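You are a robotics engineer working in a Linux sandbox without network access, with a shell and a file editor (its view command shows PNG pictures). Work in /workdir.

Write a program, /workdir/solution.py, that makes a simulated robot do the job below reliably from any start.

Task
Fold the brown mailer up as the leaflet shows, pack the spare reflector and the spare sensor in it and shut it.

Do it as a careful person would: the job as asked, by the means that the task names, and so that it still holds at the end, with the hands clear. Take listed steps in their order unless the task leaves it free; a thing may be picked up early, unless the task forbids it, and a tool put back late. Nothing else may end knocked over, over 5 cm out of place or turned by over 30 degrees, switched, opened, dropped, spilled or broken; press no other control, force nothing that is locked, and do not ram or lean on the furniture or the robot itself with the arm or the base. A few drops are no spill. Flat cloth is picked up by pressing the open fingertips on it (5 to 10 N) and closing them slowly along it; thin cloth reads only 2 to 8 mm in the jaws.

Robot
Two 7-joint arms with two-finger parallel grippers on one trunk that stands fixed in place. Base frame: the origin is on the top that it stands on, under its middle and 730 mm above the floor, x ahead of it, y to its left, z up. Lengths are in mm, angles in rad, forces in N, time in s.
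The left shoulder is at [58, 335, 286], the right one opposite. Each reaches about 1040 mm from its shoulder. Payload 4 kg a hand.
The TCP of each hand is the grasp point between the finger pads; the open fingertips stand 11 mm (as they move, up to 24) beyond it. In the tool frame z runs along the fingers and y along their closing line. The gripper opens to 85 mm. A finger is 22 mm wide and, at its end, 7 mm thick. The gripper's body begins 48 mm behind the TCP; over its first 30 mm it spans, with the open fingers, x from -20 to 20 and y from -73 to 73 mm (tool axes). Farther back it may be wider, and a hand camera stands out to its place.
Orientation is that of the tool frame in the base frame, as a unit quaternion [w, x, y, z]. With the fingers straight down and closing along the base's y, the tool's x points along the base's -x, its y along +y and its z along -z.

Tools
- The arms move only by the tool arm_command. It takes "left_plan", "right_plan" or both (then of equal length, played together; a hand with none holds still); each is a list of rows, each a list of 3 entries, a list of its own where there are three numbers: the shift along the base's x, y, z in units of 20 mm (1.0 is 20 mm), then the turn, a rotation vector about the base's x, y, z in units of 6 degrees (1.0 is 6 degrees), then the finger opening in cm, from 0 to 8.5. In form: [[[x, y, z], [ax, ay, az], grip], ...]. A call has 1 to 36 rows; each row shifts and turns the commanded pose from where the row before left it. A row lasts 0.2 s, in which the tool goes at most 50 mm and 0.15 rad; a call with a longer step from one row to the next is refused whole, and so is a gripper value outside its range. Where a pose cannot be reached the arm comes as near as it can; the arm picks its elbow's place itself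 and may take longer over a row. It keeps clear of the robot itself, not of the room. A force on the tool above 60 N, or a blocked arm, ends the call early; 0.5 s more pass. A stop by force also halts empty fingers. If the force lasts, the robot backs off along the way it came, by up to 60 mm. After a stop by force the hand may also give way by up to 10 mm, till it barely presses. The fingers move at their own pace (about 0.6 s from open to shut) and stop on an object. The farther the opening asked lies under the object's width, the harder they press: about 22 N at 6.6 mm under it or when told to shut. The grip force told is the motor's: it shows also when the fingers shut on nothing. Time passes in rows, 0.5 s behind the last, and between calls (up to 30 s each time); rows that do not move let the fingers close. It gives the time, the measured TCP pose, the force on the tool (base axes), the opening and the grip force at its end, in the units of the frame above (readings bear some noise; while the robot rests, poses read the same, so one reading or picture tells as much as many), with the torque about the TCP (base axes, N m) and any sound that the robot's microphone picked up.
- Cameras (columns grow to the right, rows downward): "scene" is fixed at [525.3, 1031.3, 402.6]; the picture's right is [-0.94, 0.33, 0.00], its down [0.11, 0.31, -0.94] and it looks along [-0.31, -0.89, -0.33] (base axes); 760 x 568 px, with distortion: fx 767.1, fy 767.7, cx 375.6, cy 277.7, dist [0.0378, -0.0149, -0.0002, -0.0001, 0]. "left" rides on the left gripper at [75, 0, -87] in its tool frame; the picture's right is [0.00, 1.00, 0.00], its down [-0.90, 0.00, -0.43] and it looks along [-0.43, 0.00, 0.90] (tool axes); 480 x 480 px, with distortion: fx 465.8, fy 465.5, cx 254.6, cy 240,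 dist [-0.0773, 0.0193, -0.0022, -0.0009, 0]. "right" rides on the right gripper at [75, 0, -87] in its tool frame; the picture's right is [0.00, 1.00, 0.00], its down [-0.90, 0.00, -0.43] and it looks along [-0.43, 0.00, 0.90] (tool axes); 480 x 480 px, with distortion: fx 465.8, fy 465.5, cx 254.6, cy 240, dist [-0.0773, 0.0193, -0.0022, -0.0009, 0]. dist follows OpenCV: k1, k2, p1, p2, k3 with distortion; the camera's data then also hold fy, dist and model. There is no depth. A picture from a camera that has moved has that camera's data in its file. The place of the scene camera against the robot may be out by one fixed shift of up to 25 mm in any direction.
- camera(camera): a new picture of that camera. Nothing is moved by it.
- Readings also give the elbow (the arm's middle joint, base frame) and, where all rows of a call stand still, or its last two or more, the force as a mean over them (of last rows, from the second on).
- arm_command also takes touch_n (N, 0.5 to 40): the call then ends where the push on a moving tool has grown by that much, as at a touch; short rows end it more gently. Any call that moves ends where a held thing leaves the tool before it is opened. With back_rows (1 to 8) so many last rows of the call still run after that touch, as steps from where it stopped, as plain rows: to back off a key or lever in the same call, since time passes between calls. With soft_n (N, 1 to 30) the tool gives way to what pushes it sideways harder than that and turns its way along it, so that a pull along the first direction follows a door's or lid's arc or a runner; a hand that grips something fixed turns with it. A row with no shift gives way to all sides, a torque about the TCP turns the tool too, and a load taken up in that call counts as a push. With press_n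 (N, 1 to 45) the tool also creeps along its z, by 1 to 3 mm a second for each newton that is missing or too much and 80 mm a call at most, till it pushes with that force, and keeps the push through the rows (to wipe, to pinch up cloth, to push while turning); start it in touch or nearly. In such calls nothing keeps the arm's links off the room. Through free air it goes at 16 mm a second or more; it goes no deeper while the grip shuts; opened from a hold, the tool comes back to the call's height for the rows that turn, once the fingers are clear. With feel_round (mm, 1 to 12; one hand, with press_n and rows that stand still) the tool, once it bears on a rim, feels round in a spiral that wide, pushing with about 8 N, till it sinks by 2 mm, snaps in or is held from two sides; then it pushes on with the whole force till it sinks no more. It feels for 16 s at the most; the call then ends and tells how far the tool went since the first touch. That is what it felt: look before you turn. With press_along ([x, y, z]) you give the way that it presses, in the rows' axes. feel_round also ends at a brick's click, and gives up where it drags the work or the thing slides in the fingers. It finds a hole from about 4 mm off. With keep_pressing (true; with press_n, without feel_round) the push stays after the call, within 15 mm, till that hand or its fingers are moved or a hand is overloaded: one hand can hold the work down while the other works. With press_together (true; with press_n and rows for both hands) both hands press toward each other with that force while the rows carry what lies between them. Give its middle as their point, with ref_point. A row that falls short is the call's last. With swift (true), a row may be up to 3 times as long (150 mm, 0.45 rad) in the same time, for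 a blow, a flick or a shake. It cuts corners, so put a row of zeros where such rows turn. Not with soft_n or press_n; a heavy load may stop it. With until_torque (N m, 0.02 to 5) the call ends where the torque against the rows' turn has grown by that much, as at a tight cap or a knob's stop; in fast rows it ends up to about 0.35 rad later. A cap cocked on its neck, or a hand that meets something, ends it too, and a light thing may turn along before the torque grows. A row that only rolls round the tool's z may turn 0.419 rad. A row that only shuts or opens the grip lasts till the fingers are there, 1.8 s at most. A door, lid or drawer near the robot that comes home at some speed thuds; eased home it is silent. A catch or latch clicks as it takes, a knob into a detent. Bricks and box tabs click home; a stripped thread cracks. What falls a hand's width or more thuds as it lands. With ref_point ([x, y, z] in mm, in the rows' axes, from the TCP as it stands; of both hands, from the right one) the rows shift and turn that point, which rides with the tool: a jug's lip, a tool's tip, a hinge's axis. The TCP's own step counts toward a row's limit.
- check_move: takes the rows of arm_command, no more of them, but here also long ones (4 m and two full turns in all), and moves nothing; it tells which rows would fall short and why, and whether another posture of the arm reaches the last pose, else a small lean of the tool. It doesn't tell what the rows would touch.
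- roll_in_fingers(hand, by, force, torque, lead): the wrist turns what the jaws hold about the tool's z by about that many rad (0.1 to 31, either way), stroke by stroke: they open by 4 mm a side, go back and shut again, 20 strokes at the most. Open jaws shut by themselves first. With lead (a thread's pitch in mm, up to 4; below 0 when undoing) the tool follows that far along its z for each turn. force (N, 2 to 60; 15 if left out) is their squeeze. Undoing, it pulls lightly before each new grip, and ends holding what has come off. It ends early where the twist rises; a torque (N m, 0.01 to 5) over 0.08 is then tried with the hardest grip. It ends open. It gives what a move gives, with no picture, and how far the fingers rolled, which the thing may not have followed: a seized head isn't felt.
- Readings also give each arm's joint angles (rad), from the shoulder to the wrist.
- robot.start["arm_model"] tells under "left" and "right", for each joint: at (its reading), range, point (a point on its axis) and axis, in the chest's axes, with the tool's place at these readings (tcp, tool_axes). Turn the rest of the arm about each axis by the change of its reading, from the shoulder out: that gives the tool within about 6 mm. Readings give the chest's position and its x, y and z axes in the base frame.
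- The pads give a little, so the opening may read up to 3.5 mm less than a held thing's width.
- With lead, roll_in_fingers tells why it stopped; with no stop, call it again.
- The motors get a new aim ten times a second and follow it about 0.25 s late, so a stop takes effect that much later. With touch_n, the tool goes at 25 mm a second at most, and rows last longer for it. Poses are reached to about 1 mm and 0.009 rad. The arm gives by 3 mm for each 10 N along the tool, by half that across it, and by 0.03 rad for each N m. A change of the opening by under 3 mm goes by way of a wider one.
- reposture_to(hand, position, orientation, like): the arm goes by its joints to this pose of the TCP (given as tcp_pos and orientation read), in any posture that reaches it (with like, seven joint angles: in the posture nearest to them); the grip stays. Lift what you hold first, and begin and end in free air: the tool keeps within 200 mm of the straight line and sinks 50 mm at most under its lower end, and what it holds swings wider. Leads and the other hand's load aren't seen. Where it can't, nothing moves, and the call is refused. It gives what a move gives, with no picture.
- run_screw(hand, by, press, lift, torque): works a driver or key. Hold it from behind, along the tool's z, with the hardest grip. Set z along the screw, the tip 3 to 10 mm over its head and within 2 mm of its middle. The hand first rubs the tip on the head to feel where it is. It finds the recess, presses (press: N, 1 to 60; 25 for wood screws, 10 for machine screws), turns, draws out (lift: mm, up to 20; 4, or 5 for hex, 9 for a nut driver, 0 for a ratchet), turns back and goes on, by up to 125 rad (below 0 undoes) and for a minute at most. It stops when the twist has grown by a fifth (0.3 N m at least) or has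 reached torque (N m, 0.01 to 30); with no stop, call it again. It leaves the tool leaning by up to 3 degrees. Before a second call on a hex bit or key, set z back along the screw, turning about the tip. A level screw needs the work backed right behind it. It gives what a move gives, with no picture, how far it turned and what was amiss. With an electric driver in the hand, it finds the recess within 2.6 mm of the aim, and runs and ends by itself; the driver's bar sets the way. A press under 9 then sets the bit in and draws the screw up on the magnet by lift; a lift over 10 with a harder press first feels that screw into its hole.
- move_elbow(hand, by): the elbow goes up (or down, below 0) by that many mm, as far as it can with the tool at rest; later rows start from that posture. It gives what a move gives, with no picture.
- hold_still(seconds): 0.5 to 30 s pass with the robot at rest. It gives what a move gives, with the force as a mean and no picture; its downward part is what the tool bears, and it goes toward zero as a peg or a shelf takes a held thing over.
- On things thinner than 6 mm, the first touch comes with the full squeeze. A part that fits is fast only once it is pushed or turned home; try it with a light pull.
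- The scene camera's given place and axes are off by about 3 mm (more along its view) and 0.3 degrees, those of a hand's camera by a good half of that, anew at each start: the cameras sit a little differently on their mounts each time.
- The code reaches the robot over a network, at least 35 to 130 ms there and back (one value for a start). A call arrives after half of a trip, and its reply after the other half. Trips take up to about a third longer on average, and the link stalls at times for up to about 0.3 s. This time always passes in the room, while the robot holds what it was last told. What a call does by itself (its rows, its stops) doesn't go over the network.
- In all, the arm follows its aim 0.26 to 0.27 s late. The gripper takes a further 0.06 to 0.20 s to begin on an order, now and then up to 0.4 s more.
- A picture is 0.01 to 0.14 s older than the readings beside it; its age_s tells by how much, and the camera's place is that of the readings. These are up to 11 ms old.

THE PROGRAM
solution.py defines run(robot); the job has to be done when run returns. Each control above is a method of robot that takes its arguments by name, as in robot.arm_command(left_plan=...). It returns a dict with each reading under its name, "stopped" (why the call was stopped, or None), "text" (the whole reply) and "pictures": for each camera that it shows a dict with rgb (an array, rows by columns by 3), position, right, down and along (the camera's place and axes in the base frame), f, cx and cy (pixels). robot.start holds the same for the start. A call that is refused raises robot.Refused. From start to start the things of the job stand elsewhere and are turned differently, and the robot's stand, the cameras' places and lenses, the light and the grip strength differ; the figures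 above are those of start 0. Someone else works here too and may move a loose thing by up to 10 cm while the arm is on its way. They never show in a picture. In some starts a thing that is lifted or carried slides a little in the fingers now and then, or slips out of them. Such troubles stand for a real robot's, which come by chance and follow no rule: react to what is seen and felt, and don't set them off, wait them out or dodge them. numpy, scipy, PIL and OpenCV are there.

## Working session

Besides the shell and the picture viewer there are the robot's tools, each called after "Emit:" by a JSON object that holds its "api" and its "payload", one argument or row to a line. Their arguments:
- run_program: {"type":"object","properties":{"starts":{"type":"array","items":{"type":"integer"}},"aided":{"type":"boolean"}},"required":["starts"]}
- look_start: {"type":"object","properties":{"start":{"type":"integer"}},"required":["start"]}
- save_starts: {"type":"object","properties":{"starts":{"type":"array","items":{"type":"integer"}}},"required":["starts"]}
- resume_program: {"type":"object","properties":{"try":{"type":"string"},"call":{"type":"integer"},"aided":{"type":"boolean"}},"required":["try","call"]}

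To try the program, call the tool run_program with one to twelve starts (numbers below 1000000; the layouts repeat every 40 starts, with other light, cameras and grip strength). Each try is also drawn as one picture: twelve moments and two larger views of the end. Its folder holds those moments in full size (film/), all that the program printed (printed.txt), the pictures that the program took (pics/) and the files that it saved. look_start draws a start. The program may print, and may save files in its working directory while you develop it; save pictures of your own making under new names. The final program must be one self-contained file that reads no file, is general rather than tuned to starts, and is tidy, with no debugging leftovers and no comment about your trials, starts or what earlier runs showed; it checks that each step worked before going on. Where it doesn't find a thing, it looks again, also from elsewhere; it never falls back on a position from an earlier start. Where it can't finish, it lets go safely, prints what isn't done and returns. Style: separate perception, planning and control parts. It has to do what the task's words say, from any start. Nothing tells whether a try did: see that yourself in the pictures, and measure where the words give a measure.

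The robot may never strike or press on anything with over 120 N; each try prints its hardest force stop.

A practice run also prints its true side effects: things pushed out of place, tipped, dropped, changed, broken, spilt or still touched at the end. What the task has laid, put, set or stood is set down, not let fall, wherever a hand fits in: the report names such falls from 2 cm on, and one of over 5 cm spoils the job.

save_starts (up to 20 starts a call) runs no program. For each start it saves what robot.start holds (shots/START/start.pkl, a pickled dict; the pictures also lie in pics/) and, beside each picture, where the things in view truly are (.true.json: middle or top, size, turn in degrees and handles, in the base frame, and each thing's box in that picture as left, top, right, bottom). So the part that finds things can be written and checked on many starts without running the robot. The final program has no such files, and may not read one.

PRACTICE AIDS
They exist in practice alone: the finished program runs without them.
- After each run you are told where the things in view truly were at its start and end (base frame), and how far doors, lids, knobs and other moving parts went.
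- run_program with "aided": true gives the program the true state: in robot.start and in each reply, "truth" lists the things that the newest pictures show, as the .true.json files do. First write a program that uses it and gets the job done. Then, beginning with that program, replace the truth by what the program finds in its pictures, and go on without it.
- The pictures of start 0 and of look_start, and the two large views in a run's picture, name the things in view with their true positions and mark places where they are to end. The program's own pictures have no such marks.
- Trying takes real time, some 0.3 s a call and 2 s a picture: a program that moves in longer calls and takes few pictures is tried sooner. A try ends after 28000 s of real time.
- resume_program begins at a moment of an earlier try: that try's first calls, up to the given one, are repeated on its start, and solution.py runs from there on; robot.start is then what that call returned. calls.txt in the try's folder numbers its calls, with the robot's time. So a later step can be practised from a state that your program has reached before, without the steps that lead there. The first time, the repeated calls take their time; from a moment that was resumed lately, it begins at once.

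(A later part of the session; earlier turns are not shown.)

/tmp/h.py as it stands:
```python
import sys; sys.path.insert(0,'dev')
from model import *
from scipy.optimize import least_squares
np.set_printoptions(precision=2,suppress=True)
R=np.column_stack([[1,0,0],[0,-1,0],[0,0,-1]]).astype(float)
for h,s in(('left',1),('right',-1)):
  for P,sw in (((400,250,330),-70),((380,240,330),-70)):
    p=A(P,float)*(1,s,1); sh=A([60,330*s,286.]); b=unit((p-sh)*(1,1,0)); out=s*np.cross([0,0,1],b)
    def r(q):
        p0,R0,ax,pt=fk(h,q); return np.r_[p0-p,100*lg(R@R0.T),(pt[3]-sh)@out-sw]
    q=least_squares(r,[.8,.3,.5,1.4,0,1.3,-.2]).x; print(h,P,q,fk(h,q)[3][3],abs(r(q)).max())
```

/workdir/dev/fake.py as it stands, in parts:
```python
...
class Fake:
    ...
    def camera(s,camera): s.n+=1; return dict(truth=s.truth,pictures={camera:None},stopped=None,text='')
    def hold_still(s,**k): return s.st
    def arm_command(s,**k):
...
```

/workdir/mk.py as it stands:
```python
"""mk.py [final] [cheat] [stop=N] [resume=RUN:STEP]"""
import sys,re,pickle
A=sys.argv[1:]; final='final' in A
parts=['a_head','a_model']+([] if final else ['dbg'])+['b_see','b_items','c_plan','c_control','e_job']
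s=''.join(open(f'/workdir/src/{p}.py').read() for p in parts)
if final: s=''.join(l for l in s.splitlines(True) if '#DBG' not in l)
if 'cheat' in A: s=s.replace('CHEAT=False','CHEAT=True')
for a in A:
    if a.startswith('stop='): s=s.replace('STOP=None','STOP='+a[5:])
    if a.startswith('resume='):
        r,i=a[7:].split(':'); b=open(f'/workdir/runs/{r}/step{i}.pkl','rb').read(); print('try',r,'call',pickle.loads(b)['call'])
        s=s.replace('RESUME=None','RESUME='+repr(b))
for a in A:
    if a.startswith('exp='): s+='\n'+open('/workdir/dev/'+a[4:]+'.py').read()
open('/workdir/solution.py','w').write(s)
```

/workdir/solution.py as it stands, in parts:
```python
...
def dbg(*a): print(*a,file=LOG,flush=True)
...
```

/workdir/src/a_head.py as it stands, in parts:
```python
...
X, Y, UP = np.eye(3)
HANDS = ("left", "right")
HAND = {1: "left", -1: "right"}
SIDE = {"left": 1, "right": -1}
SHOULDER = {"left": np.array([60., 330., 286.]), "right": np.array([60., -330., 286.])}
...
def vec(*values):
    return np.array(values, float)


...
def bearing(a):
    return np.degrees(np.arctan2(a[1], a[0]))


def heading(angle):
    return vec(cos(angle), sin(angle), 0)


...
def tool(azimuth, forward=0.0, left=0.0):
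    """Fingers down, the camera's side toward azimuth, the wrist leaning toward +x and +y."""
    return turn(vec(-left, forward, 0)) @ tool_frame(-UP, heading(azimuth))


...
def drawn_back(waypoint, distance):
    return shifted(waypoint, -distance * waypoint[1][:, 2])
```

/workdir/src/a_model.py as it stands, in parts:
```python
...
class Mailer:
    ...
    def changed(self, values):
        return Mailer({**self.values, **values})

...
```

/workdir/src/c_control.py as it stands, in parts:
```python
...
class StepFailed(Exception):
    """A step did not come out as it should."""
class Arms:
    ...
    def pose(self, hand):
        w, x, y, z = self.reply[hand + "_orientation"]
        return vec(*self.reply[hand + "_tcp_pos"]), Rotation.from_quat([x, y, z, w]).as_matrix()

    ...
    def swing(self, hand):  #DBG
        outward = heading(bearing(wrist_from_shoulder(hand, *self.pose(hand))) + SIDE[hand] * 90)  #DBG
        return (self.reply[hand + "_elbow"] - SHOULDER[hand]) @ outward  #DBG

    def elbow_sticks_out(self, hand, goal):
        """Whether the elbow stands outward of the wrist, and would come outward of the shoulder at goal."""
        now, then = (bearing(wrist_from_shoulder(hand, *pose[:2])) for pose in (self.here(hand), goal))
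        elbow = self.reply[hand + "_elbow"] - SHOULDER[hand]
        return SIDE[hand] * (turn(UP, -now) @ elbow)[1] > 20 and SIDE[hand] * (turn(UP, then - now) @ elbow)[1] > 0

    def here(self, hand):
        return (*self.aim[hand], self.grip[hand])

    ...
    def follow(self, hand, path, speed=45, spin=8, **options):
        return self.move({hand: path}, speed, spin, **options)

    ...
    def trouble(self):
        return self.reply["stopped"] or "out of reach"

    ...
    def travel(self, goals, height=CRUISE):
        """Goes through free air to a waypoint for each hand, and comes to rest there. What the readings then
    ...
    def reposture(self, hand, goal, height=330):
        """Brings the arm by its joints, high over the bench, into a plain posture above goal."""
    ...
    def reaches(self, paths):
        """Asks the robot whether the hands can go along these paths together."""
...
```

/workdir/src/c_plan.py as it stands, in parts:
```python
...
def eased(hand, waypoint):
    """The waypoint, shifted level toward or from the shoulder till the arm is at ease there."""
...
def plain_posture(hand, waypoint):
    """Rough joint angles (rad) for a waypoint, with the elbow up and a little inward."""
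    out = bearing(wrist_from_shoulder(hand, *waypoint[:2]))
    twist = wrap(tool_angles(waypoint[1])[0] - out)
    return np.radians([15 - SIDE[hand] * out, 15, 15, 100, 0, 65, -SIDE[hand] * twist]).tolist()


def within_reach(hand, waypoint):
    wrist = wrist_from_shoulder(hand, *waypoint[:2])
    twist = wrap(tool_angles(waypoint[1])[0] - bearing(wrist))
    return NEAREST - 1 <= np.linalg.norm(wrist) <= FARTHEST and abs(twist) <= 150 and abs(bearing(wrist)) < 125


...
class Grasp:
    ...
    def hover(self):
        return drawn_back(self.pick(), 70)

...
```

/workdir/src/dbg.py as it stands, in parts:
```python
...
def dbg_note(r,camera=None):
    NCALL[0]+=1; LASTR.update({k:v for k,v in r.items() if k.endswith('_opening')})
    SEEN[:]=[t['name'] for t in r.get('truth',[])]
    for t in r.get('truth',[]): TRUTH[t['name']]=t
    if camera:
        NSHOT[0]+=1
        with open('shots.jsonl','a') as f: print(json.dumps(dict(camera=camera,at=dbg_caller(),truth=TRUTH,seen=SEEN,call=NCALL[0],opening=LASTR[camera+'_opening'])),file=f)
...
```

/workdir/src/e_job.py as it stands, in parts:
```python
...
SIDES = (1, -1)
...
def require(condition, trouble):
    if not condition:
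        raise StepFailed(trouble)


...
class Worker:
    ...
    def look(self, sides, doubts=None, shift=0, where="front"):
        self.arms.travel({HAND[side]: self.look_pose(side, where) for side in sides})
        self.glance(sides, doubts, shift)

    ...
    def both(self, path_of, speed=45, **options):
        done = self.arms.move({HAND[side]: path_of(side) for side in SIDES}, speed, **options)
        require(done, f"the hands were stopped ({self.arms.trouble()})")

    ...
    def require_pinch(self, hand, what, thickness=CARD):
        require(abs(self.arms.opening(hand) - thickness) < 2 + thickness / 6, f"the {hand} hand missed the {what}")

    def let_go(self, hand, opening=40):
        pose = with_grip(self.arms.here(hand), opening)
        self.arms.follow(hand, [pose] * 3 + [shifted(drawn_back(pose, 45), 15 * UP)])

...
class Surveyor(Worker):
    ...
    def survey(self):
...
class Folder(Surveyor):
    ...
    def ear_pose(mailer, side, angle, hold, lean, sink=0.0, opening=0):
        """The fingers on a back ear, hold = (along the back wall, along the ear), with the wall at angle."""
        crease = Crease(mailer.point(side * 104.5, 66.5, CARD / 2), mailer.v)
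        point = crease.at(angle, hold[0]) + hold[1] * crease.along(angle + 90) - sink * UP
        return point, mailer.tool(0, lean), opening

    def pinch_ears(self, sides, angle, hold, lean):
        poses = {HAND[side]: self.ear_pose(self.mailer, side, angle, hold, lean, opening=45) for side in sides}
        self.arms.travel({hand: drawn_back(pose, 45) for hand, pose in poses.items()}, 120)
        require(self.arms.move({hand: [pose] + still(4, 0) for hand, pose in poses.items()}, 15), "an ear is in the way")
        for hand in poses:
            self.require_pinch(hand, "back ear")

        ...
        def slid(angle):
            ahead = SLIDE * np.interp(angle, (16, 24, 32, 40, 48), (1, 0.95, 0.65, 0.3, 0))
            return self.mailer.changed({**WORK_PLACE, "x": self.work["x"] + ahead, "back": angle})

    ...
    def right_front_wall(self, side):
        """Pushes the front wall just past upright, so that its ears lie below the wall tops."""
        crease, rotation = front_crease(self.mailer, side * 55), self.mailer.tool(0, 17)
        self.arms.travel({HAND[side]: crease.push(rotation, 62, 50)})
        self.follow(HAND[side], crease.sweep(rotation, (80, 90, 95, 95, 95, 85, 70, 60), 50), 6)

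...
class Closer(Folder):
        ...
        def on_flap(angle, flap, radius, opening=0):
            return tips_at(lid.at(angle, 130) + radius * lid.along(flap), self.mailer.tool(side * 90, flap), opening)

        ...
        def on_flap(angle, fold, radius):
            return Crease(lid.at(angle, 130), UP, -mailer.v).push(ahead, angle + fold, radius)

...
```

```bash
cd /workdir && sed -i 's/(((400,250,330),-70),((380,240,330),-70))/(((420,250,330),-60),)/' /tmp/h.py && python3 /tmp/h.py && cat > /tmp/e.py <<'EOF'
import sys; sys.path.insert(0,'dev'); from ed import F
with F('c_plan') as f:
    f.cut('def plain_posture(','def within_reach(','''def home_pose(hand):
    return vec(420, SIDE[hand] * 250, 330), tool(0), None


''')
    f.sub('SLIDE = 100\n','SLIDE = 100\nHOME_POSTURE = [1.05, 0.22, 1.0, 1.67, -0.19, 1.38, 0.05]\n')
    f.sub('((0, -7, -5), (0, -7, 2), (0, -7, 2), (0, 10, 2), (10, 13, 2), (20, 15, 2), (30, 15, 3), (45, 12, 8),','((0, -7, -5), (0, -7, 4), (0, -7, 4), (0, 10, 4), (10, 13, 4), (20, 15, 4), (30, 15, 5), (45, 12, 9),')
with F('c_control') as f:
    f.sub('''            if self.elbow_sticks_out(hand, goal):
                with suppress(self.robot.Refused):
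                    self.reposture(hand, self.here(hand))
''','''            if self.elbow_sticks_out(hand, goal):
                self.go_home(hand)
''')
    f.sub('self.reposture(hand, goals[hand])','self.go_home(hand)')
    f.cut('    def reposture(','    def reaches(','''    def go_home(self, hand):
        """Brings the arm by its joints, high over the bench, into a plain posture with the elbow tucked in."""
        position, rotation, opening = self.here(hand)
        lifted = eased(hand, (vec(*position[:2], max(position[2], 330)), rotation, opening))
        if not self.follow(hand, [lifted]) and self.reply["stopped"]:
            raise StepFailed(f"the {hand} hand cannot rise ({self.trouble()})")
        with suppress(self.robot.Refused):
            self.reply = self.robot.reposture_to(hand=hand, position=home_pose(hand)[0].tolist(),
                                                 orientation=[0, 1, 0, 0], like=HOME_POSTURE)
            dbg_note(self.reply); dbg("REPOSTURE", hand, self.pose(hand)[0], "sw%.0f" % self.swing(hand), self.reply["stopped"])  #DBG
            self.aim[hand] = self.pose(hand)

    def draw_in(self):
        """Draws hands that stand far out in along their own arms, where nothing can be in the way."""
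        for hand in HANDS:
            position, rotation, _ = self.here(hand)
            if SIDE[hand] * position[1] > 400:
                near = SHOULDER[hand] * (1, 1, 0) + 230 * heading(bearing(position - SHOULDER[hand])) + 400 * UP
                self.follow(hand, [(near, rotation, None)], 35)

''')
with F('e_job') as f:
    f.sub('''    def survey(self):
''','''    def survey(self):
        self.arms.draw_in()
''')
    f.sub('''        self.arms.travel({grasp.hand: grasp.hover()}, 220)
''','''        self.arms.travel({grasp.hand: grasp.hover()}, 220)
        if self.arms.elbow_sticks_out(grasp.hand, way[-1]):
            self.arms.go_home(grasp.hand)
            self.arms.travel({grasp.hand: grasp.hover()}, 220)
''')
    f.cut('        start = first = min(','    def right_front_wall(','''        for hand in HANDS:
            self.arms.go_home(hand)
        for stroke in range(7):
            start = self.mailer["back"]
            end = 90 if start > 48 else start + 31
            hold, lean = (14 + 0.45 * start, 50 - start / 12), start if start < 20 else -3
            self.pinch_ears([side] if stroke else SIDES, start, hold, lean)
            if stroke:
                self.let_go(HAND[-side])
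                self.pinch_ears([-side], start, hold, lean)
            self.both(lambda k: [self.ear_pose(slid(angle), k, angle, hold, lean + angle - start, (angle - start) / 15)
                                 for angle in np.linspace(start, end, 7)], 10)
            self.let_go(HAND[side])
            self.mailer = slid(end)
            self.look([side], {"back": end - 2}, 12)
            if self.mailer["back"] > 83:
                return
        raise StepFailed("the back wall is not upright")

''')
    f.sub('''        require(min(self.mailer["outer", side] for side in SIDES) > 82, "a side wall has sprung open")
''','''        require(min(self.mailer["outer", side] for side in SIDES) > 72, "a side wall has sprung open")
        self.mailer = self.mailer.changed({("outer", side): 90 for side in SIDES})
''')
    f.cut('''        grip = on_flap(rest, rest + 4''','''        self.follow(hand, [on_flap(*angles, 28) for angles in ((-10''','''        flap = rest + max(self.mailer["tuck"], 4)
        grip = on_flap(rest, flap, 28, 60)
        self.arms.travel({hand: drawn_back(grip, 55)}, 330)
        self.follow(hand, [grip] + [on_flap(rest, flap, 28)] * 4, 20)
        self.require_pinch(hand, "tuck flap")
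        bend = ((-8, 15), (-14, 35), (-22, 55), (-28, 70), (-32, 80), (-32, 80))
        self.follow(hand, [on_flap(*angles, 28) for angles in bend if angles[1] > flap], 10, spin=5.7)
''')
    f.sub('self.mailer["tuck"] > 40','self.mailer["tuck"] > 36')
    f.cut('        self.mailer = mailer.changed({"back": 88})','''

class Job(''','''        self.mailer = mailer.changed({"back": 87, "tuck": 85, **{("wing", k): 89 for k in SIDES}})
        self.look(SIDES, {"lid": 95}, 10, "side")
        require(self.mailer["back"] + self.mailer["lid"] > 173, "the lid does not stay shut")
''')
EOF
python3 /tmp/e.py; cat dev/t_track.py
```

```text
left (420, 250, 330) [ 1.05  0.2   1.03  1.65 -0.17  1.39 -0.  ] [111.09 257.18 697.33] 4.547473508864641e-13
right (420, 250, 330) [ 1.05  0.2   1.03  1.65 -0.17  1.39 -0.  ] [ 111.12 -257.18  697.29] 1.1368683772161603e-13
"""t_track.py [-v] [-k substr] RUN...: replays the glances"""
import sys,pickle,time; sys.path.insert(0,'/workdir/dev')
from data import *; from sheet import sheet
G=build('a_head','a_model'); G['DBG_FIT']=[]
for p in ('b_see',): exec(compile(open(f'/workdir/src/{p}.py').read(),p,'exec'),G)
globals().update({k:v for k,v in G.items() if not k.startswith('__')})
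SH={'front':'F','back':'B','lid':'Lid','tuck':'T','x':'x','y':'y','yaw':'yaw'}
for s,n in((1,'r'),(-1,'l')):
    for a,c in(('front ear','fe'),('back ear','be'),('outer','O'),('top','T'),('inner','I'),('wing','W')): SH[a,s]=n+c
def tracks(run):
    f=open(f'/workdir/runs/{run}/tracks.pkl','rb'); S=shots(run)
    while 1:
        try: t=pickle.load(f)
        except EOFError: return
        t['views']=[View(S[i][0],S[i][1],S[i][3]['opening'],t['mounts'][S[i][0]],t['gains'][S[i][0]]) for i in t['shots']]
        t['true']=true_values(S[t['shots'][-1]][2]); yield t
def overlay(v,m,true=None):
    im=np.clip(v.rgb,0,255).astype(np.uint8)[...,::-1].copy(); im=cv2.resize(im,None,fx=2,fy=2)
    for mm,c in ((m,(0,255,0)),):
        L=cv2.resize(render(v,mm).astype(np.uint8),im.shape[:2][::-1],interpolation=cv2.INTER_NEAREST)
        im[cv2.morphologyEx(L,cv2.MORPH_GRADIENT,np.ones((2,2)))>0]=c
    im[cv2.resize(cv2.morphologyEx(v.clear.astype(np.uint8),cv2.MORPH_GRADIENT,np.ones((2,2))),None,fx=2,fy=2)>0]=(255,255,0)
    for p in match_edges(v,m,3)[2]: cv2.circle(im,tuple(np.round(p*2+0.5).astype(int)),2,(0,0,255),-1)
    return im
if __name__=='__main__':
    A=sys.argv[1:]; key=A[A.index('-k')+1].split(',') if '-k' in A else ['']; ims=[]; E=[]
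    for run in [a for a in A if '_start' in a]:
        for t in tracks(run):
            if not any(k in t['at'] for k in key): continue
            t0=time.time(); d=t['doubts'] or {}; m=track_mailer(t['views'],Mailer(t['values']),d,t['shift']); T=t['true']
            e=[m[k]-T[k] for k in('x','y','yaw')]; E.append(e)
            bad=[f"{SH[k]}:{m[k]:.0f}/{T[k]:.0f}" for k in T if k not in('x','y','yaw') and abs(m[k]-T[k])>(4 if k in d else 7)]
            if '-q' not in A or bad or max(map(abs,e))>1.7: print(run[-9:],t['at'][:18].ljust(18),f"{time.time()-t0:.0f}s mis={mismatch(t['views'],m):.3f}",' '.join(f'{x:5.1f}' for x in e),*bad)
            if '-v' in A: ims+=[overlay(v,m) for v in t['views']]
    E=np.array(E); print('n',len(E),'mean',E.mean(0).round(2),'sd',E.std(0).round(2))
    if ims: sheet(ims[:12],'/workdir/pics/a.png',min(len(ims),3 if len(ims)<7 else 4),520 if len(ims)<7 else 400)
```

```bash
cd /workdir && cat > /tmp/e.py <<'EOF'
import sys; sys.path.insert(0,'dev'); from ed import F
with F('c_plan') as f:
    f.cut('def home_pose(','def within_reach(','')
    f.sub('HOME_POSTURE = [1.05, 0.22, 1.0, 1.67, -0.19, 1.38, 0.05]\n','')
with F('c_control') as f:
    f.sub('position=home_pose(hand)[0].tolist(),','position=[420, SIDE[hand] * 250, 330],')
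    f.sub('like=HOME_POSTURE','like=self.HOME')
    f.sub('    CRUISE = 150\n','    CRUISE = 150\n    HOME = [1.05, 0.2, 1.03, 1.65, -0.17, 1.39, 0.0]\n')
EOF
python3 /tmp/e.py; python3 - <<'EOF'
s=open('/workdir/dev/fake.py').read()
s=s.replace("    def hold_still(","    def reposture_to(s,hand,position,orientation,like):\n        s.p[hand]=(A(position,float),q2R(orientation),s.p[hand][2]); s.q[hand]=A(like); s.st.update({hand+'_tcp_pos':position,hand+'_orientation':orientation,hand+'_joint angles':like}); return dict(s.st)\n    def hold_still(")
open('/workdir/dev/fake.py','w').write(s)
EOF
python3 mk.py && python3 dev/dry.py 20 | grep -vE "hh': [123]|j7"; rm -f step*.pkl
```

```text
start 20
crease_side 1456 !! 46 {'hh': 9} {'left': array([192.2,  59.2,  33.9])}
enter_wings 1636 !! 188 {'right j6': np.float64(1.97)} {'left': array([324.5,  93.9,  92.1]), 'right': array([324.5, -93.9,  92.1])}
leave_wing 1640 !! 189 {'right j6': np.float64(2.04)} {'right': array([364. , -96.5, 106.4])}
leave_wing 1641 !! 190 {'right j6': np.float64(1.98)} {'right': array([ 405., -190.,  165.])}
leave_wing 1640 !! 194 {'left j6': np.float64(1.96)} {'left': array([364. ,  96.5, 106.4])}
Done: the mailer is folded, packed and shut.
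calls 214 time 564.6
```

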